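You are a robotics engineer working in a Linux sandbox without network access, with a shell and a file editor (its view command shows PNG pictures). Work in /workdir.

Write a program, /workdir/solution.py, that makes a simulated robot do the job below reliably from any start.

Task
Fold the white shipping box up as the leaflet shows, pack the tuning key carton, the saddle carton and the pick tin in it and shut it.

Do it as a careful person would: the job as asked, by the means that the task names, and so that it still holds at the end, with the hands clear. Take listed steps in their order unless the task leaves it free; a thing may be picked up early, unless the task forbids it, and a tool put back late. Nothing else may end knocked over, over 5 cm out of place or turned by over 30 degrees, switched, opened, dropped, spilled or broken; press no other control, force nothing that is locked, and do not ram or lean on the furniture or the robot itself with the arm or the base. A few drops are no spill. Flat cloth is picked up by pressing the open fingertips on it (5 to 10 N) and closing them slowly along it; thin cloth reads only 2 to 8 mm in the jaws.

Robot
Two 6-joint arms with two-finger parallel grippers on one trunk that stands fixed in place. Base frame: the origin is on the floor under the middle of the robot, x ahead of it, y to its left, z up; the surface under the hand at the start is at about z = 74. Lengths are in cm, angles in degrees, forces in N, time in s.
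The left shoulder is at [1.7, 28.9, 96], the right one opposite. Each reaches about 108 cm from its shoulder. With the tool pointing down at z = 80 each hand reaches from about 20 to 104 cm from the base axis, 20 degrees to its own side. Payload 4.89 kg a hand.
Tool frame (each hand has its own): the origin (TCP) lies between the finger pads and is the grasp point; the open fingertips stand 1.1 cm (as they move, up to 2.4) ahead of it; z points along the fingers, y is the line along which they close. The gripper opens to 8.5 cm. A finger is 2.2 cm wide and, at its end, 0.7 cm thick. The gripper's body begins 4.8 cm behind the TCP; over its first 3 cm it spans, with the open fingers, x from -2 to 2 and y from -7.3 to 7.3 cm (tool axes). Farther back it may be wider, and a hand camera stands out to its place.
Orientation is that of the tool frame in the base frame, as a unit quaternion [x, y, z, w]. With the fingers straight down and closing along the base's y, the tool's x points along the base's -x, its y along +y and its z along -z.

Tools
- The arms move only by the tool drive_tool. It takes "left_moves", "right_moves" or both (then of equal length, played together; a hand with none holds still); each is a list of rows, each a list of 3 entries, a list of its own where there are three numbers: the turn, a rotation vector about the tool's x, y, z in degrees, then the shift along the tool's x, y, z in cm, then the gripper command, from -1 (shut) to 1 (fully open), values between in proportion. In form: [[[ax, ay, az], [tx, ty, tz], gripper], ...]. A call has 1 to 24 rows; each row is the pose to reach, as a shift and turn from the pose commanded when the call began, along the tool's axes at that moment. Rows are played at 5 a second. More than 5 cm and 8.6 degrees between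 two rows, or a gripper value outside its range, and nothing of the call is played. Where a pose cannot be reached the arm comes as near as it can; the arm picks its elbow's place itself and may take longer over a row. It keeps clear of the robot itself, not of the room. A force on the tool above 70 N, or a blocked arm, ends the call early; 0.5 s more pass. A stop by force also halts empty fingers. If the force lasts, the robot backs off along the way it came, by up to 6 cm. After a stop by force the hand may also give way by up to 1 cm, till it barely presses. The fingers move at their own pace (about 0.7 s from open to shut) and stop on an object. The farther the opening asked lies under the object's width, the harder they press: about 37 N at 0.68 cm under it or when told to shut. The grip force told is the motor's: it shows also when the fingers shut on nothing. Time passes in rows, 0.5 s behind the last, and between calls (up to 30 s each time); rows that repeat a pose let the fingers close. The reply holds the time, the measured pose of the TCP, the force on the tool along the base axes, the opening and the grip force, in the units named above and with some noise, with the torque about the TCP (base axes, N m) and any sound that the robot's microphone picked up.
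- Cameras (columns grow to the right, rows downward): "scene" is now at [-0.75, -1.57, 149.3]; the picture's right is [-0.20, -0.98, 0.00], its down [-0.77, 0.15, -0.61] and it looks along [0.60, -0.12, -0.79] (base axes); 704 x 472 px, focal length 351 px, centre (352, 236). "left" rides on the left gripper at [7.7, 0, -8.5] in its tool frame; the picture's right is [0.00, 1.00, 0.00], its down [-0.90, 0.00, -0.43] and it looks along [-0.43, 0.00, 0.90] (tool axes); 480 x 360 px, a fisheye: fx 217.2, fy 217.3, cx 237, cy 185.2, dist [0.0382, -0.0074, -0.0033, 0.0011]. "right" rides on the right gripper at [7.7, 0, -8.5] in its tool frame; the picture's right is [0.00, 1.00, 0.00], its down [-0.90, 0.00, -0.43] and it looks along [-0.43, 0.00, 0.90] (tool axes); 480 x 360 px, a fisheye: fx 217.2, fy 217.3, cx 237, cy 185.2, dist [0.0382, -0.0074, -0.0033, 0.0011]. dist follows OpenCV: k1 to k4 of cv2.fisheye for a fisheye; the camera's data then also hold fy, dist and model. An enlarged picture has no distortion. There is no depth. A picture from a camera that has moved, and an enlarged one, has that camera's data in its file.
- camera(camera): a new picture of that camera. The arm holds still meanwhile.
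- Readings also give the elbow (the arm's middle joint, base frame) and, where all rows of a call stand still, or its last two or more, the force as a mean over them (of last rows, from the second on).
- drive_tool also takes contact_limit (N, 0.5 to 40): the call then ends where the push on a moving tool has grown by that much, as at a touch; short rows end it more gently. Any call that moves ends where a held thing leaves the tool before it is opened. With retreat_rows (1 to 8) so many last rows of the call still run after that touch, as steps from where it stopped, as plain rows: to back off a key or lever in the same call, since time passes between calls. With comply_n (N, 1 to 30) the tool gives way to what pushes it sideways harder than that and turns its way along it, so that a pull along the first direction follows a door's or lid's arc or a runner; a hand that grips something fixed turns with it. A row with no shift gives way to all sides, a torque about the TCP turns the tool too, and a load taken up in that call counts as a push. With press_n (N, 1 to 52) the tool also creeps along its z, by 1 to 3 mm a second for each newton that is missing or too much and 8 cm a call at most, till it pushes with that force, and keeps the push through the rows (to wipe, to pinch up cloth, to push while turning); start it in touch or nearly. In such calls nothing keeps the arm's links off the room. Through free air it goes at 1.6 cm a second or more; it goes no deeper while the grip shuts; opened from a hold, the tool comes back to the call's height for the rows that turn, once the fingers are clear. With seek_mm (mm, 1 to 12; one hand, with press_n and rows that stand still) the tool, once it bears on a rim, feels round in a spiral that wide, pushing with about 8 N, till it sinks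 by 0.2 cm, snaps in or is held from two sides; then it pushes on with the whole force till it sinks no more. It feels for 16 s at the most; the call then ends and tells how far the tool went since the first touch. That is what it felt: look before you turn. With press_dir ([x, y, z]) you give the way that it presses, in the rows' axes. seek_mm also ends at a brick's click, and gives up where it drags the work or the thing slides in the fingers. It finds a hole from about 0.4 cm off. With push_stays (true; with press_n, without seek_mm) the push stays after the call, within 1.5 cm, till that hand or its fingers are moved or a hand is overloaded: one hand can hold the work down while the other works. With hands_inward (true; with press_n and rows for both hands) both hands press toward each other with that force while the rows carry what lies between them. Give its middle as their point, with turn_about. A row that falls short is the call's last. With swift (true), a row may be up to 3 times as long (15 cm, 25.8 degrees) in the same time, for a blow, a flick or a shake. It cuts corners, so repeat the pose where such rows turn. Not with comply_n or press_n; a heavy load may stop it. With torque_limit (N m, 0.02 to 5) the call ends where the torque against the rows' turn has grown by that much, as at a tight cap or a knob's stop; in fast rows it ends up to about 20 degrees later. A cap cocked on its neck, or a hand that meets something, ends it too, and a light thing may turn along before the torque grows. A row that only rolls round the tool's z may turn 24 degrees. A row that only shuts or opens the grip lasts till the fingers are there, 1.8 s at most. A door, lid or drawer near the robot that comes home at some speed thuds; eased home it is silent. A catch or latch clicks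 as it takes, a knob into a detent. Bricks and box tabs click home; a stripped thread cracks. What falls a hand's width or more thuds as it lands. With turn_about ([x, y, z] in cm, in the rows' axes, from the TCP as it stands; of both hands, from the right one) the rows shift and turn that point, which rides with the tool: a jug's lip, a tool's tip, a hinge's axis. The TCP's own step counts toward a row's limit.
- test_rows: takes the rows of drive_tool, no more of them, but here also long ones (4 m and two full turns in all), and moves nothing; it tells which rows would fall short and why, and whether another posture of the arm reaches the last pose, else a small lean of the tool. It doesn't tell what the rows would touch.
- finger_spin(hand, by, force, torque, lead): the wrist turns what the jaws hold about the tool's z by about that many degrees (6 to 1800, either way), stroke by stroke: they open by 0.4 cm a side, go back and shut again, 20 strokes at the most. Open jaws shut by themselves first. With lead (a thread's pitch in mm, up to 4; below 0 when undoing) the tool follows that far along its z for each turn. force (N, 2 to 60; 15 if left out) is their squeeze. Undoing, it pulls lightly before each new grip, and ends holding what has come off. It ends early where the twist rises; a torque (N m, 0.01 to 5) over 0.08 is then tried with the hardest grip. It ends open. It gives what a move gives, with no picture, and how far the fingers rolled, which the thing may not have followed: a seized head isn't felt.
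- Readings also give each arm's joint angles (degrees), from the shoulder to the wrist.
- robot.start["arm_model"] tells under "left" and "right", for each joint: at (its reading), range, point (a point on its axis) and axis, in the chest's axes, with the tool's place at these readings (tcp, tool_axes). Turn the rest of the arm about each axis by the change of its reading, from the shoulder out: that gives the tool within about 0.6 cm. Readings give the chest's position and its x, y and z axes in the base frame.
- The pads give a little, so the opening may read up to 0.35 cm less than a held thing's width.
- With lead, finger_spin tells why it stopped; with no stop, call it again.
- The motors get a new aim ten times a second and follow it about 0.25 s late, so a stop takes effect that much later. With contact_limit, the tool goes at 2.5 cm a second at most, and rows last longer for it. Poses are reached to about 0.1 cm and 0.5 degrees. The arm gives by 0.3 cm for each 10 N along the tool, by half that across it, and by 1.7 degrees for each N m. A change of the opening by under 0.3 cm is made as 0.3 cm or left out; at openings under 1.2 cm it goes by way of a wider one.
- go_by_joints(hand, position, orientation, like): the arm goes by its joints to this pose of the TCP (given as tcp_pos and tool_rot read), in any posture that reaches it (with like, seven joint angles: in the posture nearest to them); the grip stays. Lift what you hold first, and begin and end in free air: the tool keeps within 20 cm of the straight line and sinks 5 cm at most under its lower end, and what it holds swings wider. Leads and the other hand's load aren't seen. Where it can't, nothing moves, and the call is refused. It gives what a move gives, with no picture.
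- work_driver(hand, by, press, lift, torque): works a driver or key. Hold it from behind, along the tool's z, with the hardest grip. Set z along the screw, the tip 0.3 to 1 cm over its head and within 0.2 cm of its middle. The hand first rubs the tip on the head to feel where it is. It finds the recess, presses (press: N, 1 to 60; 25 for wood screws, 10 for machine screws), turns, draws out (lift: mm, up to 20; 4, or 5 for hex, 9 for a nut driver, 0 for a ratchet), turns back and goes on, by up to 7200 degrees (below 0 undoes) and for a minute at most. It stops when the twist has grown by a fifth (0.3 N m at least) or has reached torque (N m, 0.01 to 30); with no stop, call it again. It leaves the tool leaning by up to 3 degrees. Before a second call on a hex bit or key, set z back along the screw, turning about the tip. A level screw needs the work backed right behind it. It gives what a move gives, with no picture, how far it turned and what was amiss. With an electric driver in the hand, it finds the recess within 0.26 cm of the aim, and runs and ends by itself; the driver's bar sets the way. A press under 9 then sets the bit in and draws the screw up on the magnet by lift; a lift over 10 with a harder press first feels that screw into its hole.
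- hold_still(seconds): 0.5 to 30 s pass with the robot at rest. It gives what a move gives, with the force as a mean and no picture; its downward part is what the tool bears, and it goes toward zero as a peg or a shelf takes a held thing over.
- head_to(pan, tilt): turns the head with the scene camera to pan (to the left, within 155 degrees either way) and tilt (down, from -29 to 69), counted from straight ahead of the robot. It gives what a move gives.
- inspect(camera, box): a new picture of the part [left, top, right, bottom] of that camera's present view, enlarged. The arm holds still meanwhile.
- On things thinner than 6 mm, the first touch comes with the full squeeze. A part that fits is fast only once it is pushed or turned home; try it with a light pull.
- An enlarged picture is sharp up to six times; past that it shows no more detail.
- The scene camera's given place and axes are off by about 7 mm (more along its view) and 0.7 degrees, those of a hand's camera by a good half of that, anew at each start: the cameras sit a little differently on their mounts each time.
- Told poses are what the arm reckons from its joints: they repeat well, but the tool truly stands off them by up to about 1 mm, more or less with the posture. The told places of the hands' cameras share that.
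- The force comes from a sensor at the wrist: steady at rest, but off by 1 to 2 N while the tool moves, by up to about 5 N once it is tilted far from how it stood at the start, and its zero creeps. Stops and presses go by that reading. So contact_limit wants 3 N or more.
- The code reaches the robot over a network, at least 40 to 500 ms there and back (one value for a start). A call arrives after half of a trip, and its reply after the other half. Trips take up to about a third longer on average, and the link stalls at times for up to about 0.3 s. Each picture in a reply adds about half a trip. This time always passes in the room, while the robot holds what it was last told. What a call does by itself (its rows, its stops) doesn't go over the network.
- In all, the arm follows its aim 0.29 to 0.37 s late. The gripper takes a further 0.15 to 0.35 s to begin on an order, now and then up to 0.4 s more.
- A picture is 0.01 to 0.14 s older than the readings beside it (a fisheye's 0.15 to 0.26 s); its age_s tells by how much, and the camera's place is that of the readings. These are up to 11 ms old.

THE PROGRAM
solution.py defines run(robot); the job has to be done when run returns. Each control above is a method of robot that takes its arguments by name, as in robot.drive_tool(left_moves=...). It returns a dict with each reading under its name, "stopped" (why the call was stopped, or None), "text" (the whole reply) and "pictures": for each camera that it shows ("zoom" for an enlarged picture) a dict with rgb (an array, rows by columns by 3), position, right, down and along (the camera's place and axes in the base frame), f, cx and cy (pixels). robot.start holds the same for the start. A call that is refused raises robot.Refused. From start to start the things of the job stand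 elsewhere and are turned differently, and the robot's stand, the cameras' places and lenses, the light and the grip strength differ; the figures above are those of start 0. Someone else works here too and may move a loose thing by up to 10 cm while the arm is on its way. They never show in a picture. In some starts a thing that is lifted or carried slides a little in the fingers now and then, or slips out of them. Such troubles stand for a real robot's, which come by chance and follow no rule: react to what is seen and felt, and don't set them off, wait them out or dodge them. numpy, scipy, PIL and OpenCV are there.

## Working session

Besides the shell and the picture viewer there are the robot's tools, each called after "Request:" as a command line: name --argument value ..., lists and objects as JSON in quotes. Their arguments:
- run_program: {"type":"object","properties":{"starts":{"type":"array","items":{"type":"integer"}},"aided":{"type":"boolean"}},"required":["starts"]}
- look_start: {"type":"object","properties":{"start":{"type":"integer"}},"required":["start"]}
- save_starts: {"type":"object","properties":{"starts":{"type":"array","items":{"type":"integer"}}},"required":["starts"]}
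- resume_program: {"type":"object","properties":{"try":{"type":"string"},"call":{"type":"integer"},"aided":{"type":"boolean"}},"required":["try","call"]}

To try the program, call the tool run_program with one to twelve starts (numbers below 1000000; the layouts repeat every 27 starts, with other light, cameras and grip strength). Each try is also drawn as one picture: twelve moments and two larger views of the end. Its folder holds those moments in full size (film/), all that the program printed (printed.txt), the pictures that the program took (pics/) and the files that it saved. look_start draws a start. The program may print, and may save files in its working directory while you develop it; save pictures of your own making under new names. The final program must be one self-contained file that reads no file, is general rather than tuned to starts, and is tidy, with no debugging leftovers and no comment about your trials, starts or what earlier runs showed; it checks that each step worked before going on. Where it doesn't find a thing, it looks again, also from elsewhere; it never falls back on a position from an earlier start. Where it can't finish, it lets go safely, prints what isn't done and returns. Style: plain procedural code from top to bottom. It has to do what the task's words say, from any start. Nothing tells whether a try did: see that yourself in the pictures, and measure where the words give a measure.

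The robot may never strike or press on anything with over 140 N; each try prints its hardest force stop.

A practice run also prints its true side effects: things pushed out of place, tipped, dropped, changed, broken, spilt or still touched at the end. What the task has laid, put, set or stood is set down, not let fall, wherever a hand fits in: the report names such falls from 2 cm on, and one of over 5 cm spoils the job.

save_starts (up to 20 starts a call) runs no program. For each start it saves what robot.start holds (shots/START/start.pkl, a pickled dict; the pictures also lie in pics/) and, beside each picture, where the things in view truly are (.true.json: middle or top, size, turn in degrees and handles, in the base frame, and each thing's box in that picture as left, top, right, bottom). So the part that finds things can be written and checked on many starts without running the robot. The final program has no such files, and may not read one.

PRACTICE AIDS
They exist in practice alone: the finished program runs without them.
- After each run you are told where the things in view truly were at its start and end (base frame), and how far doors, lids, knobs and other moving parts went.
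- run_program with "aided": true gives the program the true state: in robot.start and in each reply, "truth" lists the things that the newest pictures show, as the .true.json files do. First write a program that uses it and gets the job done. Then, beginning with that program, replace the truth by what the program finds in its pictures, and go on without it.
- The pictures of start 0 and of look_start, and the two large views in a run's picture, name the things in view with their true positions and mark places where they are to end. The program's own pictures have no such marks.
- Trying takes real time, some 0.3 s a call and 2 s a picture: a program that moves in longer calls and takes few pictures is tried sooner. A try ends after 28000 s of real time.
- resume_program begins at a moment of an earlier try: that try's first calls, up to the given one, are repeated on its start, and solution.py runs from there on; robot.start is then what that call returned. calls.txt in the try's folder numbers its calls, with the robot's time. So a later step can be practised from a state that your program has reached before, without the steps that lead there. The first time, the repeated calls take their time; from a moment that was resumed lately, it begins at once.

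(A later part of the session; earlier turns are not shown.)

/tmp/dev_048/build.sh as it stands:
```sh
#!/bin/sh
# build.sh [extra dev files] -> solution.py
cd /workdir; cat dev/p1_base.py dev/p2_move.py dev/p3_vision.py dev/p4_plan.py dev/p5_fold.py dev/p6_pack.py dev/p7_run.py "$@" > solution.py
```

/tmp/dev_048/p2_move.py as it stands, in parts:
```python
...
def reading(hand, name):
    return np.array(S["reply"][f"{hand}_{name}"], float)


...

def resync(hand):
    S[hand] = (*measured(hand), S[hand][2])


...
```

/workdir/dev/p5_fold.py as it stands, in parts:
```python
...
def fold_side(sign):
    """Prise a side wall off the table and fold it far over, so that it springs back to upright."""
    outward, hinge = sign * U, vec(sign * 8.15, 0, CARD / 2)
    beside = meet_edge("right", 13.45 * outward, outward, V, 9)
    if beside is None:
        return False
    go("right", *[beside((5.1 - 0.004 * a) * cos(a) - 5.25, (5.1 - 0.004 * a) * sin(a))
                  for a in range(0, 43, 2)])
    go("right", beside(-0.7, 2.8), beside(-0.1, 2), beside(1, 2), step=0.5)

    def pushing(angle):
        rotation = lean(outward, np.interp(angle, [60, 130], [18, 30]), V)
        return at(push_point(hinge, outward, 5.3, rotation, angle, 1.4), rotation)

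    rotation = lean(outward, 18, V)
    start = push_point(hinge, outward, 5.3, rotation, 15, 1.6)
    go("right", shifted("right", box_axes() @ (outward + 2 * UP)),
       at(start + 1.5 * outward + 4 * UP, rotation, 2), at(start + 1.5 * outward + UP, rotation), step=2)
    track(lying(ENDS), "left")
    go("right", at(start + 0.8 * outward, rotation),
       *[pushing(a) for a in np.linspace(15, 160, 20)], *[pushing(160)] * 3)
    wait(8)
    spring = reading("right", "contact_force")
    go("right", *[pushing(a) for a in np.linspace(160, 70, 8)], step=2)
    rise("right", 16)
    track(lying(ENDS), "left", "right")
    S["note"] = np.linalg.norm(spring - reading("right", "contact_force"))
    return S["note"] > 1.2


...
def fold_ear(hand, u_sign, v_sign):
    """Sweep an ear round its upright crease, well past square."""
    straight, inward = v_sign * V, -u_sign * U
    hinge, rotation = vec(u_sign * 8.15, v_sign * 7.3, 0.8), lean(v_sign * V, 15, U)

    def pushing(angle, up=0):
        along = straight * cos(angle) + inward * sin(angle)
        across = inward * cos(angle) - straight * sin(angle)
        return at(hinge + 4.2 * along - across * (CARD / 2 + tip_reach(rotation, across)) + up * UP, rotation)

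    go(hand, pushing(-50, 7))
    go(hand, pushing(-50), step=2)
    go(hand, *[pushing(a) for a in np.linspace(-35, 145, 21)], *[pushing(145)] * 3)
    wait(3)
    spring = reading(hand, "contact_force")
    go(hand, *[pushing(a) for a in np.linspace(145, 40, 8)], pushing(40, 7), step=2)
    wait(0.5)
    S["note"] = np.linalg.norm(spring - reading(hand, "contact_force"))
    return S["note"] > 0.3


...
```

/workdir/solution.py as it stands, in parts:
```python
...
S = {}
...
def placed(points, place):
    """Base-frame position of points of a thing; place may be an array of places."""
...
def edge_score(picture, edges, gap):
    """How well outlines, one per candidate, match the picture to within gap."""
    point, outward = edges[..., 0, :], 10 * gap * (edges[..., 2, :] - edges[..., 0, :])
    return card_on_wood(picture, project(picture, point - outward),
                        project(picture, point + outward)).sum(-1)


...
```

```bash
cd /workdir; cat dev/p6_pack.py; cat dev/p7_run.py; cat dev/hook.py
```

```text
# ---------------------------------------------------------------- packing

# size: along the pads, between the pads, height. colour: the channel that
# stands out, and by how much. slot: (u, v, turn) in the box, chosen so that the
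# fingers clear the walls and the items before, and the wings and flap go in.
ITEMS = {
    "pick tin": dict(size=(5.2, 5.2, 1.9), round=True, colour=(1, 1.12), slot=(-4.2, -0.6, -21)),
    "tuning key carton": dict(size=(8, 4.5, 2.4), round=False, colour=(0, 1.85), slot=(2.8, -1.1, 0)),
    "saddle carton": dict(size=(4, 6, 2), round=False, colour=(2, 1.08), slot=(0.7, 3.8, 90)),
}
COMPASS = np.array([cos(np.arange(0, 360, 10)), sin(np.arange(0, 360, 10))])
GRIP_HEIGHT = 0.7


def item_points(item):
    """Points round the top and the bottom of an item, from the middle of its bottom."""
    ring = COMPASS.T if item["round"] else np.array([(x, y) for x in (-1, -0.5, 0, 0.5, 1) for y in (-1, 0, 1)])
    return np.array([(x / 2, y / 2, z) for x, y in ring for z in (0, 1)]) * item["size"]


def coloured(rgb, item):
    index, ratio = item["colour"]
    return rgb[..., index] > ratio * np.delete(rgb, index, axis=-1).max(-1) + 4


def fit_item(picture, item, points_at, guesses, pull=0):
    """Fit points_at(parameters) to each patch of the item's colour: [(miss in cm, parameters)], best first.

    pull draws the parameters toward zero.
    """
    mask = coloured(cv2.GaussianBlur(picture["rgb"], (0, 0), 0.6), item).astype(np.uint8)
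    contours, _ = cv2.findContours(cv2.morphologyEx(mask, cv2.MORPH_CLOSE, np.ones((3, 3), np.uint8)),
                                   cv2.RETR_EXTERNAL, cv2.CHAIN_APPROX_SIMPLE)
    fits = []
    for contour in contours:
        if cv2.contourArea(cv2.convexHull(contour)) < 40:
            continue
        extent = (contour[:, 0] @ COMPASS).max(0) + 0.4

        def misses(values):
            return np.r_[(project(picture, points_at(values)) @ COMPASS).max(0) - extent, pull * values]

        for guess in guesses:
            result = least_squares(misses, guess, max_nfev=25)
            distance = np.linalg.norm(points_at(result.x).mean(0) - picture["position"])
            fits.append((np.sqrt(np.mean(result.fun ** 2)) * distance / picture["f"], result.x))
    return sorted(fits, key=lambda fit: fit[0])


def see_item(item, camera):
    """The place of an item, or None if the camera does not show it, and whether it looks like lying flat."""
    wait(0.5)
    picture, points = take(camera), item_points(item)
    middle = picture["position"] + picture["along"] * (TABLE - picture["position"][2]) / picture["along"][2]
    guesses = [vec(*middle[:2], yaw) for yaw in ((0,) if item["round"] else (0, 60, 120))]
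    for miss, place in fit_item(picture, item, lambda place: placed(points, place), guesses):
        if miss < 1.6 and 22 < place[0] < 112 and -42 < place[1] < S["left edge"] + 1:
            return place, miss < 0.4
    return None, False


def look_down(item, spot):
    rise("left", 20)
    go("left", (vec(min(spot[0] + 4, 80), spot[1], TABLE + 24), pointing_down(0), 8.5))
    return see_item(item, "left")


def find_item(name, likely):
    """Look for an item with the left hand: where it is likely to be, then over several parts of the table."""
    for spot in ([] if likely is None else [likely]) + [(45, 5), (72, 12), (68, -15), (40, -15), (76, 22)]:
        place, flat = look_down(ITEMS[name], spot)
        if place is not None and np.linalg.norm(place[:2] - spot[:2]) > 4:
            place, flat = look_down(ITEMS[name], place)
        if place is not None:
            return place, flat
    raise Trouble(f"the {name} is not to be seen")


def hard_to_take(places):
    """Whether the upright left hand cannot reach these places or would brush the leaflet there."""
    return (spare_reach("left", places) < 2) | (room("from large things", places) < 10)


def free_spot(place):
    """A place near this one where there is room round an item and it is easy to take."""
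    spots = place_grid(np.arange(40, 85.0), np.arange(-20, 25.0), [place[2]])
    free = np.minimum(room("clear", spots), np.linalg.norm(spots[:, :2] - S["box"][:2], axis=1) - 13)
    return spots[np.argmax(np.minimum(free, 6) - 0.08 * np.linalg.norm(spots - place, axis=1)
                           - 10 * hard_to_take(spots + (3, -1, 0)))]


def gripping(item, place, height, width, tilt):
    """The left hand's pose at an item, the fingertips this high. A tilted hand leans toward its shoulder."""
    if tilt:
        yaw = -30 if item["round"] else np.clip(wrapped(place[2] + 35, 180) - 35, -65, -15)
    else:
        yaw = 0 if item["round"] else wrapped(place[2] - 10, 180) + 10
    rotation = pointing_down(yaw) @ turn_about(V, -tilt)
    return vec(*place[:2], TABLE + height) - rotation[:, 2] * tip_length(item["size"][1]), rotation, width


def item_held():
    """Whether something keeps the left jaws from closing to the opening asked."""
    return reading("left", "width") > S["left"][2] + 0.15


def grip_item(item, place, tilt=0, spare=2.2, height=GRIP_HEIGHT):
    """Grip an item gently, after two closer looks at it. Gives where it lies, or None."""
    width = item["size"][1]
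    wide = min(width + spare, 8.5)
    for above, limit in ((11, 6), (6.5, 1.5)):
        go("left", gripping(item, place, above, wide, tilt))
        seen, _ = see_item(item, "left")
        if seen is None or np.linalg.norm(seen[:2] - place[:2]) > limit:
            return None
        place = vec(*seen[:2], place[2] + wrapped(seen[2] - place[2], 180))
    go("left", gripping(item, place, 6.5, wide, tilt))
    if go("left", gripping(item, place, height, wide, tilt), step=1, contact_limit=4):
        go("left", *[gripping(item, place, height, width - 0.35, tilt)] * 4)
        if item_held():
            return place
    go("left", *[shifted("left", 0, wide)] * 3, shifted("left", 8 * UP, wide), step=2)
    return None


def carry(*poses, **options):
    return go("left", *poses, carrying=True, **options) and item_held()


def carry_to(pose):
    """Carry an item straight back before going sideways, so that it does not cut the leaflet's corner."""
    position = S["left"][0]
    return carry((vec(pose[0][0], position[1], pose[0][2]), *pose[1:]), pose, step=3)


def set_down(item, pose_at):
    """Lower the item by pose_at(height) until it touches and let it go. Gives whether it was held till then."""
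    if carry(pose_at(0.5), step=0.5, contact_limit=4):
        carry(pose_at(-1.2), step=0.12, contact_limit=3)
    held, loose = item_held(), item["size"][1] + 0.7
    go("left", *[shifted("left", 0, loose)] * 4, shifted("left", 9 * UP, loose), step=1.5)
    return held


def fetch(item, place):
    """Take an item with the hand leaning back and set it down on a free spot. Gives where it should now be."""
    along, across, height = item["size"]
    if abs(wrapped(place[2] + 35, 180)) > 45 + 2 * (along - across):
        item, place = dict(item, size=(across, along, height)), place + (0, 0, 90)
    tilt = np.clip(10 - 2 * spare_reach("left", place), 25, 35)
    gripped = grip_item(item, place, tilt)
    if gripped is None:
        return place
    spot = free_spot(gripped)

    def over(point, height):
        return gripping(item, point, GRIP_HEIGHT + height, S["left"][2], tilt)

    if carry(over(gripped, 3.5), step=2) and carry_to(over(spot, 3.5)):
        set_down(item, lambda height: over(spot, height))
    return spot


def drag(place, goal):
    """Press the shut fingertips on an item and draw it toward a goal; this also lays a tumbled item flat."""
    def over(height):
        return vec(*place[:2], TABLE + height + tip_length(0)), pointing_down(0), 0

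    shift = vec(*(goal[:2] - place[:2]), 0)
    shift *= min(1, 6 / (np.linalg.norm(shift) + 1e-6))
    go("left", over(9.5))
    if not go("left", over(1), step=1, contact_limit=3):
        go("left", shifted("left", shift), step=0.3, press_n=4)
    lift_off("left", 8)


def seat_in_hand(item, values):
    """The middle of the item's bottom and its axes in the tool frame, given how it has slid and tipped."""
    axes = turn_about(V, values[2]) @ np.diag([1.0, -1, -1])
    middle = vec(values[0], 0, values[1] + tip_length(item["size"][1]) + GRIP_HEIGHT - item["size"][2] / 2)
    return middle - axes[:, 2] * item["size"][2] / 2, axes


def see_in_hand(item):
    """How far the item has slid along the tool's x and z and tipped about its y, or None."""
    def points_at(values):
        bottom, axes = seat_in_hand(item, values)
        return position + (bottom + item_points(item) @ axes.T) @ rotation.T

    wait(0.5)
    position, rotation = measured("left")
    fits = fit_item(take("left"), item, points_at, [np.zeros(3)], pull=vec(0, 0, 1))
    if fits and fits[0][0] < 0.3 and np.all(np.abs(fits[0][1]) < (3.5, 2.5, 60)):
        return fits[0][1]
    return None


def over_slot(item, slid, height):
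    """The left hand's pose that holds the item level, this high over its place on the box floor."""
    u, v, turn = item["slot"]
    bottom, axes = seat_in_hand(item, slid)
    rotation = box_axes() @ turn_about(UP, turn) @ axes.T
    return placed(vec(u, v, CARD + height), S["box"]) - rotation @ bottom, rotation, S["left"][2]


def put_in_box(item):
    """Take the gripped item to its place, watching how it sits in the fingers. Gives False if it slipped out."""
    def slid_by(last):
        now = see_in_hand(item)
        return last if now is None else now - (0 if gripped is None else gripped)

    gripped = see_in_hand(item)
    if not carry(shifted("left", 7 * UP), step=2):
        return False
    slid = slid_by(np.zeros(3))
    if not carry_to(over_slot(item, slid, 6.5)):
        return False
    track(tray, "left", "scene")
    slid = slid_by(slid)
    if carry(over_slot(item, slid, 6.5)) and carry(over_slot(item, slid, 2.8), step=1, contact_limit=4):
        slid = slid_by(slid)
    return item_held() and set_down(item, lambda height: over_slot(item, slid, height))


def spots_in_box(points, place):
    """The u and v of points of a thing that lies at this place."""
    return np.array([in_box(point)[:2] for point in placed(points, place)])


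def close_to_tray(item, place):
    """Whether the open fingers would come down on the tray's wall if they took the item here."""
    fingers = vec((0, 1, 0), (0, -1, 0)) * (item["size"][1] / 2 + 4)
    spots = spots_in_box(fingers, place * (1, 1, not item["round"]))
    return np.abs(spots).max(axis=1).min() < 8.3


def pack(name):
    """Bring an item to its place in the box, looking at it anew after each move."""
    item = ITEMS[name]
    park("left")
    map_table(FLOOR)
    likely, dragged_from, failed_grips, laid_down = see_item(item, "scene")[0], np.zeros(3), 0, False
    for attempt in range(12):
        place, flat = find_item(name, likely)
        if np.linalg.norm(place[:2] - S["box"][:2]) < 14:
            track(tray, "left", "scene")
        corners, slot = spots_in_box(item_points(item), place), placed(vec(*item["slot"][:2], 0), S["box"])
        inside = np.abs(corners.mean(axis=0)).max() < 7.5
        clear_of_walls = np.all(np.abs(corners - (0, 0.4)) < (7.5, 6.8))
        in_place = flat and np.linalg.norm(place[:2] - slot[:2]) < 1
        stuck = np.linalg.norm(place[:2] - dragged_from[:2]) < 0.7
        likely, dragged_from = place, np.zeros(3)
        if clear_of_walls and (in_place and laid_down or attempt > 8):
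            return
        if inside and (in_place or stuck):
            if grip_item(item, place, spare=1.4, height=GRIP_HEIGHT + CARD if in_place else 2.9) is not None:
                likely, laid_down = slot, put_in_box(item)
        elif inside:
            drag(place, slot)
            dragged_from = place
        elif hard_to_take(place):
            likely = fetch(item, place)
        elif not flat or failed_grips == 2 or close_to_tray(item, place):
            drag(place, free_spot(place))
            failed_grips = 0
        elif grip_item(item, place) is None:
            failed_grips += 1
        else:
            likely, laid_down = slot, put_in_box(item)
    raise Trouble(f"the {name} does not come to lie in the box")


# ---------------------------------------------------------------- shutting

def straddling(lid, back=0.0):
    """The open hand with one finger behind the back wall and the other on the lid, or this far back from there."""
    rear, width = vec(0, 8, 3.9), 8.4
    for tilt in np.arange(60, 0, -0.1):
        front = rear + width * rising(180 - tilt)
        if min((front + out * rising(180 - tilt) + up * rising(90 - tilt) - lid_hinge(90)) @ rising(lid)
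               for out, up in ((0, 0), (0.3, 0), (0.72, 0.6))) < CARD / 2:
            break
    return at((rear + front) / 2 + back * V, lean(V, tilt, U), width)


def bring_lid_over():
    """Swing the lid most of the way down with the right hand, while the left keeps the tray from sliding."""
    rotation = lean(-V, 40, U)
    approach("left", (0, -7.05, 10), rotation, 0, tray, "scene")
    go("left", at((0, -7.05, 6.2), rotation), step=2)
    press("left", 12, push_stays=True)
    pushing = lean(V, 45, U)
    swing = [push_point(vec(0, 7.65, CARD / 2), V, 19.6, pushing, a, 2) for a in np.linspace(24, 88, 18)]
    go("right", at(swing[0] + (0, 6, 16), pushing), at(swing[0] + (0, 5, 3), pushing))
    go("right", *[at(point, pushing) for point in swing])
    go("right", straddling(45, 4), straddling(45), step=0.7)
    resync("left")
    go("left", shifted("left", 2 * UP), at((0, -11.5, 8), rotation), step=1)
    resync("left")
    rotation = lean(-V, 50, U)
    go("left", at((0, -11.5, 3.5), rotation), at((0, -8, 3.5), rotation), step=0.7)
    wings_in = go("right", *[straddling(a) for a in np.linspace(45, 66, 12)], contact_limit=12)
    go("left", at((0, -12, 4.5), rotation), at((0, -12, 9), rotation), step=1)
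    return wings_in


def tuck_flap():
    """Guide the flap behind the front wall as the lid comes down, further inward each time it catches."""
    rotation = lean(-V, 50, U)

    def guiding(flap):
        across = rising(246 + flap)
        return at(flap_hinge(88, 68) + 3.3 * rising(156 + flap)
                  - across * (CARD / 2 + tip_reach(rotation, across)), rotation)

    for inward in (0, 0.25, 0.5):
        track(tray, "left", "scene")
        go("right", straddling(66), step=0.3)
        go("left", *[guiding(a) for a in np.linspace(30, 104, 16)])
        lids = np.linspace(66, 78, 12)
        tips = [(0, np.interp(a, [66, 73, 78], [-5.95, -6.2, -6.5]) + inward, np.interp(a, [66, 72], [8.1, 6.6]))
                for a in lids]
        tucked = move({"right": [straddling(a) for a in lids], "left": [at(tip, rotation) for tip in tips]},
                      contact_limit=8)
        if not tucked:
            go("right", straddling(66), step=0.3)
        go("left", at((0, -12, 9), rotation), step=1)
        if tucked:
            return True
    return False


def shut_lid():
    """Shut the lid, hold it down while its crease settles and let it go."""
    if bring_lid_over() and tuck_flap():
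        go("right", *[straddling(a) for a in np.linspace(78, 90, 12)], contact_limit=15)
        wait(10)
    back = box_axes() @ V
    go("right", shifted("right", back + UP), shifted("right", 12 * back + 14 * UP), step=1)
    return is_shut()


def is_shut():
    """Whether the lid stays down: it hides all items and, seen aslant, does not stand out past the far wall."""
    go("left", at((0, -12, 16), lean(V, 0, U), 8.5))
    park("right")
    go("left", at((6, 0, 14), lean(V, 0, U), 8.5))
    wait(5)
    track(tray, "left", "scene")
    picture = take("left")
    far = outline([(8.1, -7), (8.1, -2)], z=5.45)
    far = far[len(far) // 2:]
    top = project(picture, placed(place_grid(np.arange(-6, 6.1, 0.5), np.arange(-6, 6.1, 0.5), [CARD]), S["box"]))
    colours = np.stack([channel(picture, i, top) for i in range(3)], -1)
    showing = sum(coloured(colours, item).mean() for item in ITEMS.values())
    S["note"] = showing, edge_score(picture, placed(far, S["box"]), 0.7) / len(far)
    return S["note"][0] < 0.03 and S["note"][1] > 0.5


# ---------------------------------------------------------------- the job

def survey():
    move({hand: [shifted(hand, UP * max(0, 100 - S[hand][0][2])), (vec(*PARKED[hand]), pointing_down(0), 8.5)]
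          for hand in HANDS})
    calibrate_cameras()
    map_table(np.concatenate([FRONT, FLOOR]), SIDES, WINGS, FLAP)


def fold_tray():
    fold_sides()
    fold_ears()
    persist("folding the front wall", fold_front)
    persist("pressing the tabs home", click_tabs)


def pack_items():
    park("right")
    for name in ITEMS:
        pack(name)


def shut_box():
    if not shut_lid():
        raise Trouble("the lid does not stay down")


def let_go():
    """Set down an item that is still held, open both hands and lift them clear."""
    for hand in HANDS:
        try:
            resync(hand)
            if hand == "left" and item_held() and reading(hand, "width") > 3:
                go(hand, shifted(hand, UP * (TABLE - S[hand][0][2])), step=0.5, contact_limit=4)
            width = min(float(reading(hand, "width")) + 1.5, 8.5)
            go(hand, *[shifted(hand, 0, width)] * 3)
            lift_off(hand, 4)
            rise(hand, 24)
        except (Trouble, S["robot"].Refused) as trouble:
            print(f"The {hand} hand could not be lifted clear: {trouble}.")


def run(robot):
    S.clear()
    S.update(robot=robot, reply=robot.start)
    for hand in HANDS:
        S[hand] = (*measured(hand), float(reading(hand, "width")))
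    steps = [("find the box", survey), ("fold the tray", fold_tray), ("fold the lid", fold_lid),
             ("pack the items", pack_items), ("shut the box", shut_box)]
    try:
        while steps:
            steps[0][1]()
            steps.pop(0)
        print("The box is folded, packed and shut.")
    except (Trouble, robot.Refused) as trouble:
        print(f"Stopped: {trouble}. Not done: {', '.join(name for name, _ in steps)}.")
    let_go()


# ======== DEV HOOK ========
np.set_printoptions(precision=2,suppress=True,linewidth=220)
T={}
def _note(r):
    for t in r.get('truth',[]): T[t['name'].replace('white shipping box','').strip() or 'box']=dict(t,time=r.get('time_s',getattr(S.get('robot'),'t',0)))
class _Robot:
    def __init__(s,r): s.r=r;s.start=r.start;s.Refused=r.Refused;s.n=0;s.t=0;_note(r.start)
    def __getattr__(s,n):
        def f(**k):
            r=getattr(s.r,n)(**k);s.n+=1;_note(r);s.t=r.get('time_s',s.t)
            x=[l for l in r['text'].split('\n') if 'heard' in l.lower() or 'short' in l.lower()]
            if x or (r['stopped'] and not('contact_limit' in k and 'as was asked' in r['stopped'] and s.quiet())): print(f'    [{s.n}] {(r["stopped"] or "")[:90]}',*[l[:100] for l in x],s.where())
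            return r
        return f
    def where(s):
        import traceback
        return '>'.join(f'{f.name}:{f.lineno}' for f in traceback.extract_stack() if 'solution' in f.filename and f.name[0]!='_' and f.name not in('move','go','run','persist','f','where'))
    def quiet(s): return 'pad_by_edge' in s.where() or 'set_down' in s.where() or '>drag' in s.where()
def _tb(): return vec(*T['box']['centre'][:2],T['box']['yaw']) if 'box' in T else None
def _angles(*names): return ' '.join(f"{k}={t['now']:.0f}" for k,t in T.items() if 'now' in t and abs(t['now'])>.8 and any(n in k for n in names) and t['time']>S['robot'].t-1.5)
_track=track
def track(edges,*c):
    m=_track(edges,*c)
    e=wrapped(S['box']-_tb()) if T else ''
    if (m>.4 and 'push_blank' not in S['robot'].where()) or (T and (np.abs(e)>(.4,.4,1.2)).any()) or VERBOSE: print(f"  [{S['robot'].n}] track {c} {S['box']} moved {m:.2f} err {e} sup {S.get('sup',0):.0f}",S['robot'].where().split('>')[-2:-1])
    return m
_fit_box=fit_box
def fit_box(*a):
    p,q=_fit_box(*a);S['sup']=q;return p,q
_persist=persist
def persist(what,step,*a):
    def _step(*a):
        S.pop('note',None);ok=step(*a);names={'side':['side'],'ear':['ear'],'front wall':['wall','side'],'tabs':['wall'],'lid':['lid','back wall'],'shutting':['wall','side'],'wing':['lid','back wall'],'flap':['lid','back wall']}
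        n=[x for k,v in names.items() if k in what for x in v]
        if T and n: S['robot'].camera(camera='scene')
        print(f"[{S['robot'].n}] t={S['robot'].t:.0f} {what}{a if 'holding' not in what else ''}: {ok} {S.get('note','')}",_angles(*n))
        if T and 'packing' in what: t=T[a[0]];print('    in box',in_box(vec(*t['centre'])),wrapped(t['yaw']-S['box'][2],180),t['tilt'])
        return ok
    _persist(what,_step,*a)
_cal=calibrate_cameras
def calibrate_cameras():
    _cal();print(f"[{S['robot'].n}] calibrated",S['box'],wrapped(S['box']-_tb()) if T else '',*S['fix'].values())
_push=push_blank
def push_blank(p,n):
    a=S['box'].copy();e=a
    for _ in range(n): e=pushed(e,p)[0]
    _push(p,n);print(f"  [{S['robot'].n}] push {p} {n}: {a} -> {S['box']} model {e} m={work_margin(S['box']):.1f}")
_see=see_item
def see_item(item,c):
    p,fl=_see(item,c);n=[k for k in ITEMS if ITEMS[k]['colour']==item['colour']][0]
    if 'grip_item' not in S['robot'].where() or p is None: print(f"  [{S['robot'].n}] see {n[:3]} {c} {p if p is None else np.round(p,1)} {'' if fl else 'NOTFLAT'}",*([np.round(p[:2]-T[n]['centre'][:2],1),'z',T[n]['centre'][2],'t',T[n]['tilt']] if T and p is not None and n in T else []))
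    return p,fl
_pack=pack
def pack(n):
    _pack(n);t=T.get(n);print(f"[{S['robot'].n}] t={S['robot'].t:.0f} packed {n}",*([in_box(vec(*t['centre'])),round(wrapped(t['yaw']-S['box'][2],180)),t['tilt']] if t else []))
_drag=drag
def drag(p,g):
    print(f"  [{S['robot'].n}] drag {p[:2]} -> {g[:2]}");_drag(p,g)
_fetch=fetch
def fetch(i,p):
    r=_fetch(i,p);print(f"  [{S['robot'].n}] fetch {p} -> {r}");return r
_shut=shut_lid
def shut_lid():
    r=_shut();print(f"[{S['robot'].n}] t={S['robot'].t:.0f} shut {r} {S.get('note')}",_angles('lid','back wall'));return r
_seat=see_in_hand
def see_in_hand(item):
    r=_seat(item)
    if r is None or (np.abs(r-(-.2,.4,1))>(.4,.5,4)).any(): print(f"  [{S['robot'].n}] in hand {r} w={reading('left','width')} f={reading('left','gripper_force')}")
    return r
def resume(robot,box,fix,**k):
    robot=_Robot(robot);S.clear();S.update(robot=robot,reply=robot.start,box=vec(*box),fix={c:vec(*f) for c,f in zip(HANDS+('scene',),fix)},**k)
    for hand in HANDS: S[hand] = (*measured(hand), float(reading(hand, "width")))
    return robot
_run=run
VERBOSE=False
def run(robot): _run(_Robot(robot))
```

```bash
cd /workdir; python3 - <<'E'
import re
def sub(f,a,b):
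    s=open(f).read();assert s.count(a)==1,(f,a,s.count(a));open(f,'w').write(s.replace(a,b))
sub('dev/p5_fold.py','''    S["note"] = np.linalg.norm(spring - reading("right", "contact_force"))
    return S["note"] > 1.2
''','''    return force_change("right", spring) > 1.2
''')
sub('dev/p5_fold.py','''    S["note"] = np.linalg.norm(spring - reading(hand, "contact_force"))
    return S["note"] > 0.3
''','''    return force_change(hand, spring) > 0.3
''')
sub('dev/p2_move.py','''def resync(hand):''','''def force_change(hand, before):
    return np.linalg.norm(reading(hand, "contact_force") - before)


def resync(hand):''')
sub('dev/p6_pack.py','''    S["note"] = showing, edge_score(picture, placed(far, S["box"]), 0.7) / len(far)
    return S["note"][0] < 0.03 and S["note"][1] > 0.5
''','''    return showing < 0.03 and edge_score(picture, placed(far, S["box"]), 0.7) > 0.5 * len(far)
''')
sub('dev/p6_pack.py','.min() < 8.3','.min() < 9.3')
sub('dev/p6_pack.py','np.linspace(78, 90, 12)','np.linspace(78, 89, 12)')
sub('dev/hook.py','def resume(robot','''_fc=force_change
def force_change(h,b):
    S['note']=r=round(float(_fc(h,b)),2);return r
def resume(robot''')
E
dev/build.sh dev/hook.py; python3 -c "import ast;ast.parse(open('solution.py').read())"
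```

```text
(no output)
```

Request:
run_program --starts '[3,6,20,26,0,4,7,11]' --aided true

```text
start 3: the program ran to its end; ended at 90 s after 50 calls; force stops 0; side effects: none; picture: runs/051_start3/film.png
truly, at the start (base frame, cm): white shipping box middle [73.6, -12.7, 74.1], turned 167.0 degrees; tuning key carton middle [62.0, 7.0, 75.2], turned 110.0 degrees; white shipping box inside top [73.6, -12.9, 74.3], turned 167.0 degrees; saddle carton middle [82.4, 14.7, 75.0], turned 3.0 degrees; pick tin middle [92.1, 7.6, 74.9], turned 133.0 degrees; white shipping box lid middle [69.2, -32.4, 74.1], turned to 0.0 degrees (shut 90.0, open 0.0); white shipping box back wall middle [71.4, -22.8, 74.1], turned to -0.0 degrees (shut 90.0, open 0.0); white shipping box left lid wing middle [78.6, -34.8, 74.1], turned to 0.0 degrees (shut 90.0, open 0.0); white shipping box left back ear middle [81.9, -25.1, 74.1], turned to 0.0 degrees (shut 90.0, open 0.0); white shipping box right lid wing middle [59.7, -30.6, 74.1], turned to 0.0 degrees (shut 90.0, open 0.0); white shipping box lid flap middle [67.2, -41.5, 74.1], turned to 0.0 degrees (shut 90.0, open 0.0); white shipping box right back ear middle [60.8, -20.4, 74.1], turned to 0.0 degrees (shut 90.0, open 0.0); white shipping box left side middle [84.2, -15.1, 74.1], turned to -0.0 degrees (shut 90.0, open 0.0); folded yellow t-shirt middle [70.2, 30.6, 77.1], turned -89.0 degrees; white shipping box right side middle [63.0, -10.4, 74.1], turned to -0.0 degrees (shut 90.0, open 0.0); black power plug middle [69.4, -50.8, 74.6], turned -90.0 degrees
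truly, at the end (base frame, cm): white shipping box middle [72.8, -16.2, 74.2], turned 164.0 degrees; tuning key carton middle [62.0, 7.0, 75.2], turned 110.0 degrees; white shipping box inside top [72.8, -16.3, 74.3], turned 164.0 degrees; saddle carton middle [82.4, 14.7, 75.0], turned 3.0 degrees; pick tin middle [92.1, 7.6, 74.9], turned 133.0 degrees; white shipping box back wall middle [70.0, -26.1, 74.1], turned to -0.0 degrees (shut 90.0, open 0.0); white shipping box left side middle [83.2, -19.2, 74.2], turned to -0.0 degrees (shut 90.0, open 0.0); white shipping box right side middle [62.4, -13.2, 74.1], turned to -0.0 degrees (shut 90.0, open 0.0); white shipping box front wall middle [75.7, -6.2, 74.2], turned to 0.0 degrees (shut 90.0, open 0.0); white shipping box left back ear middle [80.4, -29.0, 74.2], turned to 0.0 degrees (shut 90.0, open 0.0); white shipping box right back ear middle [59.6, -23.0, 74.2], turned to 0.0 degrees (shut 90.0, open 0.0); white shipping box wall top middle [76.5, -3.4, 74.2], turned to -0.0 degrees (shut 90.0, open 0.0); white shipping box left front ear middle [86.1, -9.3, 74.2], turned to 0.0 degrees (shut 90.0, open 0.0); white shipping box right front ear middle [65.3, -3.3, 74.2], turned to 0.0 degrees (shut 90.0, open 0.0); white shipping box inner wall middle [77.3, -0.5, 74.2], turned to -0.0 degrees (shut 90.0, open 0.0); white shipping box lid middle [67.3, -35.5, 74.1], turned to 0.0 degrees (shut 90.0, open 0.0)
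truly, parts that move: white shipping box lid turns from 90 (shut) to 0 (open) degrees: 0 at the start, 0 to 0 on the way, 0 at the end; white shipping box back wall turns from 90 (shut) to 0 (open) degrees: -0 at the start, -0 to -0 on the way, -0 at the end; white shipping box left lid wing turns from 90 (shut) to 0 (open) degrees: 0 at the start, 0 to 0 on the way, 0 at the end; white shipping box left back ear turns from 90 (shut) to 0 (open) degrees: 0 at the start, 0 to 0 on the way, 0 at the end; white shipping box right lid wing turns from 90 (shut) to 0 (open) degrees: 0 at the start, 0 to 0 on the way, 0 at the end; white shipping box lid flap turns from 90 (shut) to 0 (open) degrees: 0 at the start, 0 to 0 on the way, 0 at the end; white shipping box right back ear turns from 90 (shut) to 0 (open) degrees: 0 at the start, 0 to 0 on the way, 0 at the end; white shipping box left side turns from 90 (shut) to 0 (open) degrees: -0 at the start, -0 to -0 on the way, -0 at the end
[33] calibrated [ 73.52 -12.72 167.36] [-0.08 -0.02  0.36] [-0.03 -0.29  1.07  0.01 -0.3   0.23] [ 0.11 -0.34  0.03  0.38 -0.31  0.21] [-0.3  -0.86 -0.98  0.14 -0.17 -0.31]
    [46]  left hand out of reach, approached as far as the arm can: row 6 (row 6: joint 3 at its end (1 is at  fold_tray:1377>fold_sides:742>hold_blank:730>move_blank:646>push_blank:1472>push_blank:636
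Stopped: the left hand cannot get to where it is needed. Not done: fold the tray, fold the lid, pack the items, shut the box.
    [48]  left hand out of reach, approached as far as the arm can: row 1 (row 1: joint 3 at its end (1 is at  let_go:1403>lift_off:242
The left hand could not be lifted clear: the left hand cannot get to where it is needed.

start 6: the program ran to its end; ended at 830 s after 489 calls; force stops 0; side effects: none; picture: runs/051_start6/film.png
truly, at the start (base frame, cm): white shipping box middle [59.1, -12.6, 74.1], turned 106.0 degrees; tuning key carton middle [62.5, 9.3, 75.2], turned 98.0 degrees; white shipping box inside top [58.9, -12.7, 74.3], turned 106.0 degrees; saddle carton middle [70.4, 9.3, 75.0], turned 173.0 degrees; pick tin middle [82.8, 3.4, 74.9], turned 80.0 degrees; black power plug middle [69.4, -50.8, 74.6], turned -90.0 degrees; folded yellow t-shirt middle [70.2, 30.5, 77.1], turned -89.0 degrees; white shipping box left side middle [62.1, -23.0, 74.1], turned to -0.0 degrees (shut 90.0, open 0.0); black power plug middle [69.4, -54.4, 74.6], turned -90.0 degrees; white shipping box left back ear middle [52.3, -25.9, 74.1], turned to 0.0 degrees (shut 90.0, open 0.0); white shipping box left front ear middle [72.0, -20.1, 74.1], turned to -0.0 degrees (shut 90.0, open 0.0); folded yellow t-shirt middle [70.5, 30.9, 75.0], turned -91.0 degrees; black power plug middle [69.4, -57.6, 74.6], turned -90.0 degrees; black power lead middle [79.9, -52.6, 74.3]; black power plug middle [69.4, -61.2, 74.6], turned -90.0 degrees; white shipping box left lid wing middle [42.2, -27.7, 74.1], turned to 0.0 degrees (shut 90.0, open 0.0)
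truly, at the end (base frame, cm): white shipping box lid middle [53.9, -17.4, 79.6], turned to 91.5 degrees (shut 90.0, open 0.0); white shipping box right lid wing middle [46.2, -16.8, 77.6], turned to 89.2 degrees (shut 90.0, open 0.0); white shipping box wall top middle [54.1, -9.4, 79.5], turned to 84.3 degrees (shut 90.0, open 0.0); white shipping box right side middle [45.8, -16.5, 76.8], turned to 89.9 degrees (shut 90.0, open 0.0); white shipping box lid flap middle [54.1, -10.2, 77.5], turned to 88.1 degrees (shut 90.0, open 0.0); white shipping box inner wall middle [54.1, -9.7, 76.9], turned to 94.9 degrees (shut 90.0, open 0.0); white shipping box back wall middle [53.7, -24.5, 76.8], turned to 87.5 degrees (shut 90.0, open 0.0); white shipping box front wall middle [54.1, -9.0, 76.8], turned to 89.5 degrees (shut 90.0, open 0.0); white shipping box left side middle [62.1, -17.0, 76.8], turned to 89.8 degrees (shut 90.0, open 0.0); black power plug middle [69.4, -64.4, 74.6], turned -90.0 degrees; black power plug middle [69.4, -61.2, 74.6], turned -90.0 degrees; black power plug middle [69.4, -68.0, 74.6], turned -90.0 degrees; black power plug middle [69.4, -57.6, 74.6], turned -90.0 degrees; black power plug middle [69.4, -54.4, 74.6], turned -90.0 degrees; black power plug middle [69.4, -50.8, 74.6], turned -90.0 degrees
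truly, parts that move: white shipping box left side turns from 90 (shut) to 0 (open) degrees: -0 at the start, -0 to 154.4 on the way, 89.8 at the end; white shipping box left back ear turns from 90 (shut) to 0 (open) degrees: 0 at the start, -57.5 to 146.6 on the way, 89.5 at the end; white shipping box left front ear turns from 90 (shut) to 0 (open) degrees: -0 at the start, -57.5 to 146.2 on the way, 89.6 at the end; white shipping box left lid wing turns from 90 (shut) to 0 (open) degrees: 0 at the start, 0 to 150.1 on the way, 88.8 at the end; white shipping box right side turns from 90 (shut) to 0 (open) degrees: -0 at the start, -0 to 151.1 on the way, 89.9 at the end; white shipping box right back ear turns from 90 (shut) to 0 (open) degrees: 0 at the start, -45.8 to 147 on the way, 89.5 at the end; white shipping box right front ear turns from 90 (shut) to 0 (open) degrees: -0 at the start, -45.9 to 145.7 on the way, 89.6 at the end; white shipping box back wall turns from 90 (shut) to 0 (open) degrees: -0 at the start, -0 to 90.5 on the way, 87.5 at the end
 9.68 right side=89
[153] t=239 folding a side wall(-1,): True 8.51 left side=91 right side=89
[170] t=270 folding a back ear('right', -1, 1): True 0.66 left back ear=84 left front ear=-30 right front ear=-23
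[177] t=288 folding a back ear('right', 1, 1): True 0.77 left back ear=84 left front ear=-30 right back ear=85 right front ear=-23
[198] t=323 folding a front ear('left', -1, -1): True 0.87 left back ear=84 left front ear=84 right back ear=85 right front ear=-23
[207] t=341 folding a front ear('left', 1, -1): True 1.07 left back ear=84 left front ear=84 right back ear=85 right front ear=84
[232] t=390 folding the front wall(): True  left side=90 right side=90 front wall=90 wall top=76 inner wall=103
    [235]  heard: click, click fold_tray:1380>click_tabs:842>press:236
[238] t=398 pressing the tabs home(): True  front wall=90 wall top=85 inner wall=95
[247] t=413 gripping the front wall(): True  left side=90 right side=90 front wall=90 wall top=85 inner wall=96
[267] t=459 raising the lid(): True  back wall=40 lid=4
[279] t=488 folding a wing(1,): True  right lid wing=90 lid=1 lid flap=-7
[291] t=519 folding a wing(-1,): True  left lid wing=89 lid flap=-7
[299] t=541 folding the flap(): True  left lid wing=89 right lid wing=89 lid=4 lid flap=50
  [306] see pic scene [ 82.7   3.4 -20.8] NOTFLAT [-0.1 -0. ] z 74.9 t 0
  [309] see pic left [82.9  3.3 94.8]  [ 0.1 -0.1] z 74.9 t 0
  [340] see pic left [ 58.1 -16.5  -0.7]  [ 0. -0.] z 75.3 t 0
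[343] t=596 packed pick tin [-4.22 -0.6   1.3 ] 59 0
  [347] see tun scene [60.9  9.1 93. ] NOTFLAT [-1.6 -0.2] z 75.2 t 0
  [350] see tun left [62.5  9.3 97.3]  [ 0. -0.] z 75.2 t 0
  [353] see tun left None NOTFLAT
  [357] see tun left [62.5  9.3 97.2]  [0. 0.] z 75.2 t 0
  [360] see tun left None NOTFLAT
  [364] see tun left [62.5  9.3 97.2]  [-0.  0.] z 75.2 t 0
  [364] drag [62.47  9.32] -> [54.  9.]
  [372] see tun left [56.6  9.  97.4]  [ 0.  -0.1] z 75.2 t 0
  [375] see tun left [56.6  9.1 97.8]  [-0. -0.] z 75.2 t 0
  [408] see tun left [ 51.2 -15.8  -1.9]  [ 0. -0.] z 75.5 t 0
[411] t=694 packed tuning key carton [ 2.67 -1.08  1.5 ] 0 0
  [415] see sad scene [70.3  9.2 85. ] NOTFLAT [-0.1 -0.1] z 75.0 t 0
  [418] see sad left [70.4  9.3 83.7]  [-0. -0.] z 75.0 t 0
  [449] see sad left [ 53.  -20.9  88. ]  [0.  0.1] z 75.3 t 0
[452] t=746 packed saddle carton [0.73 4.05 1.3 ] 0 0
[484] t=823 shut True None left lid wing=89 back wall=88 right lid wing=89 lid=92 lid flap=88
The box is folded, packed and shut.

start 20: the program ran to its end; ended at 901 s after 548 calls; force stops 0; side effects: none; picture: runs/051_start20/film.png
truly, at the start (base frame, cm): white shipping box middle [64.4, -13.1, 74.1], turned 83.0 degrees; tuning key carton middle [69.1, 9.5, 75.2], turned -20.0 degrees; white shipping box inside top [64.2, -13.1, 74.3], turned 83.0 degrees; saddle carton middle [96.0, 12.9, 75.0], turned 6.0 degrees; pick tin middle [86.0, 13.1, 74.9], turned 116.0 degrees; white shipping box left side middle [63.1, -23.9, 74.1], turned to -0.0 degrees (shut 90.0, open 0.0); white shipping box left back ear middle [52.9, -22.6, 74.1], turned to 0.0 degrees (shut 90.0, open 0.0); folded yellow t-shirt middle [65.2, 35.5, 77.1], turned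 -89.0 degrees; white shipping box back wall middle [54.2, -11.9, 74.1], turned to -0.0 degrees (shut 90.0, open 0.0); folded yellow t-shirt middle [65.5, 35.9, 75.0], turned -91.0 degrees; white shipping box left front ear middle [73.2, -25.1, 74.1], turned to -0.0 degrees (shut 90.0, open 0.0); white shipping box left lid wing middle [42.9, -20.3, 74.1], turned to 0.0 degrees (shut 90.0, open 0.0); white shipping box front wall middle [74.6, -14.4, 74.1], turned to -0.0 degrees (shut 90.0, open 0.0); white shipping box lid middle [44.4, -10.7, 74.1], turned to 0.0 degrees (shut 90.0, open 0.0); white shipping box wall top middle [77.6, -14.8, 74.1], turned to -0.0 degrees (shut 90.0, open 0.0); black power plug middle [64.4, -45.8, 74.6], turned -90.0 degrees
truly, at the end (base frame, cm): white shipping box lid middle [53.9, -17.8, 79.7], turned to 90.7 degrees (shut 90.0, open 0.0); white shipping box right lid wing middle [46.2, -17.2, 77.7], turned to 89.1 degrees (shut 90.0, open 0.0); white shipping box wall top middle [54.1, -9.7, 79.5], turned to 87.2 degrees (shut 90.0, open 0.0); white shipping box right side middle [45.8, -16.8, 76.8], turned to 90.2 degrees (shut 90.0, open 0.0); white shipping box lid flap middle [54.1, -10.5, 77.7], turned to 88.7 degrees (shut 90.0, open 0.0); white shipping box inner wall middle [54.1, -10.1, 76.9], turned to 92.1 degrees (shut 90.0, open 0.0); white shipping box front wall middle [54.1, -9.3, 76.8], turned to 89.5 degrees (shut 90.0, open 0.0); white shipping box back wall middle [53.7, -24.8, 76.8], turned to 87.5 degrees (shut 90.0, open 0.0); white shipping box left side middle [62.1, -17.2, 76.8], turned to 89.6 degrees (shut 90.0, open 0.0); black power plug middle [64.4, -63.0, 74.6], turned -90.0 degrees; black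 power plug middle [64.4, -59.4, 74.6], turned -90.0 degrees; black power plug middle [64.4, -56.2, 74.6], turned -90.0 degrees; black power plug middle [64.4, -52.6, 74.6], turned -90.0 degrees; black power plug middle [64.4, -49.4, 74.6], turned -90.0 degrees; black power plug middle [64.4, -45.8, 74.6], turned -90.0 degrees; black power lead middle [74.9, -61.2, 74.3]
truly, parts that move: white shipping box left side turns from 90 (shut) to 0 (open) degrees: -0 at the start, -0 to 152 on the way, 89.6 at the end; white shipping box left back ear turns from 90 (shut) to 0 (open) degrees: 0 at the start, -48.7 to 146 on the way, 89.5 at the end; white shipping box back wall turns from 90 (shut) to 0 (open) degrees: -0 at the start, -0 to 90.5 on the way, 87.5 at the end; white shipping box left front ear turns from 90 (shut) to 0 (open) degrees: -0 at the start, -48.8 to 146.3 on the way, 89.6 at the end; white shipping box left lid wing turns from 90 (shut) to 0 (open) degrees: 0 at the start, 0 to 151.2 on the way, 89.1 at the end; white shipping box front wall turns from 90 (shut) to 0 (open) degrees: -0 at the start, -0 to 90.6 on the way, 89.5 at the end; white shipping box lid turns from 90 (shut) to 0 (open) degrees: 0 at the start, -1.8 to 90.7 on the way, 90.7 at the end; white shipping box wall top turns from 90 (shut) to 0 (open) degrees: -0 at the start, -0.1 to 98 on the way, 87.2 at the end
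left back ear=84 left front ear=84 right back ear=85 right front ear=-26
[224] t=364 folding a front ear('left', 1, -1): True 0.93 left back ear=84 left front ear=84 right back ear=85 right front ear=84
    [245] stopped in row 23 (left hand): the held thing left the tool; the commanded pose is now the fold_tray:1379>fold_front:824
[251] t=414 folding the front wall(): True  left side=90 front wall=90 wall top=78 right side=90 inner wall=102
    [254]  heard: click, click fold_tray:1380>click_tabs:842>press:236
[257] t=422 pressing the tabs home(): True  front wall=90 wall top=88 inner wall=92
[266] t=436 gripping the front wall(): True  left side=90 front wall=90 wall top=88 right side=90 inner wall=92
[286] t=483 raising the lid(): True  
[298] t=512 folding a wing(1,): True  right lid wing=90 lid flap=-6
[310] t=542 folding a wing(-1,): True  left lid wing=90 lid flap=-6
[318] t=565 folding the flap(): True  left lid wing=90 right lid wing=90 lid flap=57
  [325] see pic scene [ 86.2  12.9 -28.5]  [ 0.2 -0.2] z 74.9 t 0
  [328] see pic left [ 86.1  12.9 -14.6]  [ 0.1 -0.2] z 74.9 t 0
  [342] fetch [ 86.1   12.94 -14.57] -> [78.   17.    0.34]
  [346] see pic left [ 77.9  17.  -34.9]  [ 0.1 -0.2] z 75.0 t 0
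  [377] see pic left [ 58.  -16.5 -44.9]  [ 0.  -0.1] z 75.3 t 0
[380] t=646 packed pick tin [-4.05 -0.77  1.3 ] -84 0
  [384] see tun scene [ 69.2   9.4 161.1]  [ 0.1 -0.1] z 75.2 t 0
  [387] see tun left [ 69.2   9.4 160.1]  [ 0.1 -0.1] z 75.2 t 0
  [418] see tun left [ 51.1 -15.9  -1.5]  [ 0.  -0.1] z 75.5 t 0
[421] t=696 packed tuning key carton [ 2.79 -1.17  1.5 ] 1 0
  [425] see sad scene [95.7 12.4 88.7] NOTFLAT [-0.3 -0.5] z 75.0 t 0
  [428] see sad left [96.1 12.7 95.7]  [ 0.1 -0.2] z 75.0 t 0
  [442] fetch [96.07 12.74 95.69] -> [ 83.    17.   186.01]
  [446] see sad left [82.8 17.2 75.6]  [ 0.1 -0.2] z 75.0 t 0
  [456] see sad left [91.4 17.  73.5]  [ 0.1 -0.1] z 75.0 t 0
  [459] see sad left [91.4 17.  73.7]  [ 0.1 -0.1] z 75.0 t 0
  [473] fetch [91.4  17.   73.72] -> [ 83.    17.   163.94]
  [477] see sad left [82.9 17.  73.9]  [ 0.1 -0.2] z 75.0 t 0
  [491] in hand [-0.46  0.8   5.62] w=5.92 f=9.7
  [497] in hand [-0.39  0.78  5.71] w=5.92 f=9.6
  [501] in hand [-0.48  0.84  6.31] w=5.92 f=9.6
  [508] see sad left [ 53.2 -21.1  88.4]  [-0.  -0.1] z 75.3 t 0
[511] t=818 packed saddle carton [0.55 3.99 1.3 ] 0 0
[543] t=894 shut True None back wall=88 left lid wing=89 lid=91 right lid wing=89 lid flap=89
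The box is folded, packed and shut.

start 26: the program ran to its end; ended at 937 s after 555 calls; force stops 0; side effects: none; picture: runs/051_start26/film.png
truly, at the start (base frame, cm): white shipping box middle [60.9, -14.7, 74.1], turned 77.0 degrees; tuning key carton middle [56.7, 6.1, 75.2], turned 105.0 degrees; white shipping box inside top [60.8, -14.7, 74.3], turned 77.0 degrees; saddle carton middle [82.7, -2.6, 75.0], turned -56.0 degrees; pick tin middle [84.1, 6.5, 74.9], turned -150.0 degrees; white shipping box left side middle [58.6, -25.3, 74.1], turned to -0.0 degrees (shut 90.0, open 0.0); white shipping box left back ear middle [48.6, -23.0, 74.1], turned to 0.0 degrees (shut 90.0, open 0.0); white shipping box left front ear middle [68.6, -27.5, 74.1], turned to -0.0 degrees (shut 90.0, open 0.0); white shipping box back wall middle [50.9, -12.5, 74.1], turned to -0.0 degrees (shut 90.0, open 0.0); white shipping box front wall middle [71.0, -17.0, 74.1], turned to -0.0 degrees (shut 90.0, open 0.0); folded yellow t-shirt middle [60.2, 25.5, 77.1], turned -89.0 degrees; white shipping box wall top middle [73.9, -17.6, 74.1], turned to -0.0 degrees (shut 90.0, open 0.0); white shipping box left lid wing middle [38.8, -19.7, 74.1], turned to 0.0 degrees (shut 90.0, open 0.0); white shipping box inner wall middle [76.8, -18.3, 74.1], turned to -0.0 degrees (shut 90.0, open 0.0); folded yellow t-shirt middle [60.5, 25.9, 75.0], turned -91.0 degrees; white shipping box lid middle [41.3, -10.3, 74.1], turned to 0.0 degrees (shut 90.0, open 0.0)
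truly, at the end (base frame, cm): white shipping box lid middle [54.0, -17.8, 79.7], turned to 90.7 degrees (shut 90.0, open 0.0); white shipping box right lid wing middle [46.2, -17.2, 77.7], turned to 88.1 degrees (shut 90.0, open 0.0); white shipping box wall top middle [54.2, -9.7, 79.5], turned to 86.4 degrees (shut 90.0, open 0.0); white shipping box right side middle [45.8, -16.8, 76.8], turned to 89.6 degrees (shut 90.0, open 0.0); white shipping box lid flap middle [54.2, -10.5, 77.7], turned to 88.8 degrees (shut 90.0, open 0.0); white shipping box inner wall middle [54.2, -10.1, 76.9], turned to 92.8 degrees (shut 90.0, open 0.0); white shipping box front wall middle [54.2, -9.4, 76.8], turned to 89.5 degrees (shut 90.0, open 0.0); white shipping box back wall middle [53.8, -24.8, 76.8], turned to 87.5 degrees (shut 90.0, open 0.0); white shipping box left side middle [62.2, -17.3, 76.8], turned to 89.7 degrees (shut 90.0, open 0.0); black power plug middle [59.4, -62.6, 74.6], turned -90.0 degrees; black power plug middle [59.4, -66.2, 74.6], turned -90.0 degrees; black power plug middle [59.4, -59.4, 74.6], turned -90.0 degrees; black power plug middle [59.4, -69.4, 74.6], turned -90.0 degrees; black power plug middle [59.4, -55.8, 74.6], turned -90.0 degrees; black power plug middle [59.4, -73.0, 74.6], turned -90.0 degrees; black power lead middle [69.9, -64.4, 74.3]
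truly, parts that move: white shipping box left side turns from 90 (shut) to 0 (open) degrees: -0 at the start, -0 to 151.7 on the way, 89.7 at the end; white shipping box left back ear turns from 90 (shut) to 0 (open) degrees: 0 at the start, -47.6 to 146.9 on the way, 89.5 at the end; white shipping box left front ear turns from 90 (shut) to 0 (open) degrees: -0 at the start, -47.7 to 146.1 on the way, 89.6 at the end; white shipping box back wall turns from 90 (shut) to 0 (open) degrees: -0 at the start, -0 to 90.5 on the way, 87.5 at the end; white shipping box front wall turns from 90 (shut) to 0 (open) degrees: -0 at the start, -0 to 90.5 on the way, 89.5 at the end; white shipping box wall top turns from 90 (shut) to 0 (open) degrees: -0 at the start, -0 to 97.5 on the way, 86.4 at the end; white shipping box left lid wing turns from 90 (shut) to 0 (open) degrees: 0 at the start, 0 to 150.5 on the way, 88.4 at the end; white shipping box inner wall turns from 90 (shut) to 0 (open) degrees: -0 at the start, -0 to 108.9 on the way, 92.8 at the end
=-30
    [243] stopped in row 4 (left hand): the held thing left the tool; the commanded pose is now the  fold_tray:1378>fold_ears:779>lift_off:242
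[263] t=432 folding a front ear('left', -1, -1): True 1.09 left back ear=85 left front ear=85 right back ear=85 right front ear=-30
[272] t=450 folding a front ear('left', 1, -1): True 0.61 left back ear=85 left front ear=85 right back ear=85 right front ear=84
    [293] stopped in row 23 (left hand): the held thing left the tool; the commanded pose is now the fold_tray:1379>fold_front:824
[299] t=499 folding the front wall(): True  left side=90 front wall=90 wall top=77 inner wall=102 right side=90
    [302]  heard: click, click fold_tray:1380>click_tabs:842>press:236
[305] t=507 pressing the tabs home(): True  front wall=90 wall top=87 inner wall=92
[314] t=522 gripping the front wall(): True  left side=90 front wall=90 wall top=87 inner wall=93 right side=90
[334] t=568 raising the lid(): True  lid=4
[346] t=597 folding a wing(1,): True  right lid wing=89 lid flap=-7
[358] t=628 folding a wing(-1,): True  left lid wing=90 lid flap=-7
[366] t=650 folding the flap(): True  left lid wing=90 lid=4 right lid wing=89 lid flap=51
  [373] see pic scene [84.3  6.5 79.3]  [0.2 0. ] z 74.9 t 0
  [376] see pic left [84.2  6.5 24.8]  [0.1 0. ] z 74.9 t 0
  [407] see pic left [ 58.2 -16.4 -75.6]  [ 0. -0.] z 75.3 t 0
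[410] t=706 packed pick tin [-4.12 -0.74  1.3 ] 9 0
  [414] see tun scene [ 56.8   6.  105.6]  [ 0.1 -0.1] z 75.2 t 0
  [417] see tun left [ 56.7   6.1 105.3]  [ 0. -0.] z 75.2 t 0
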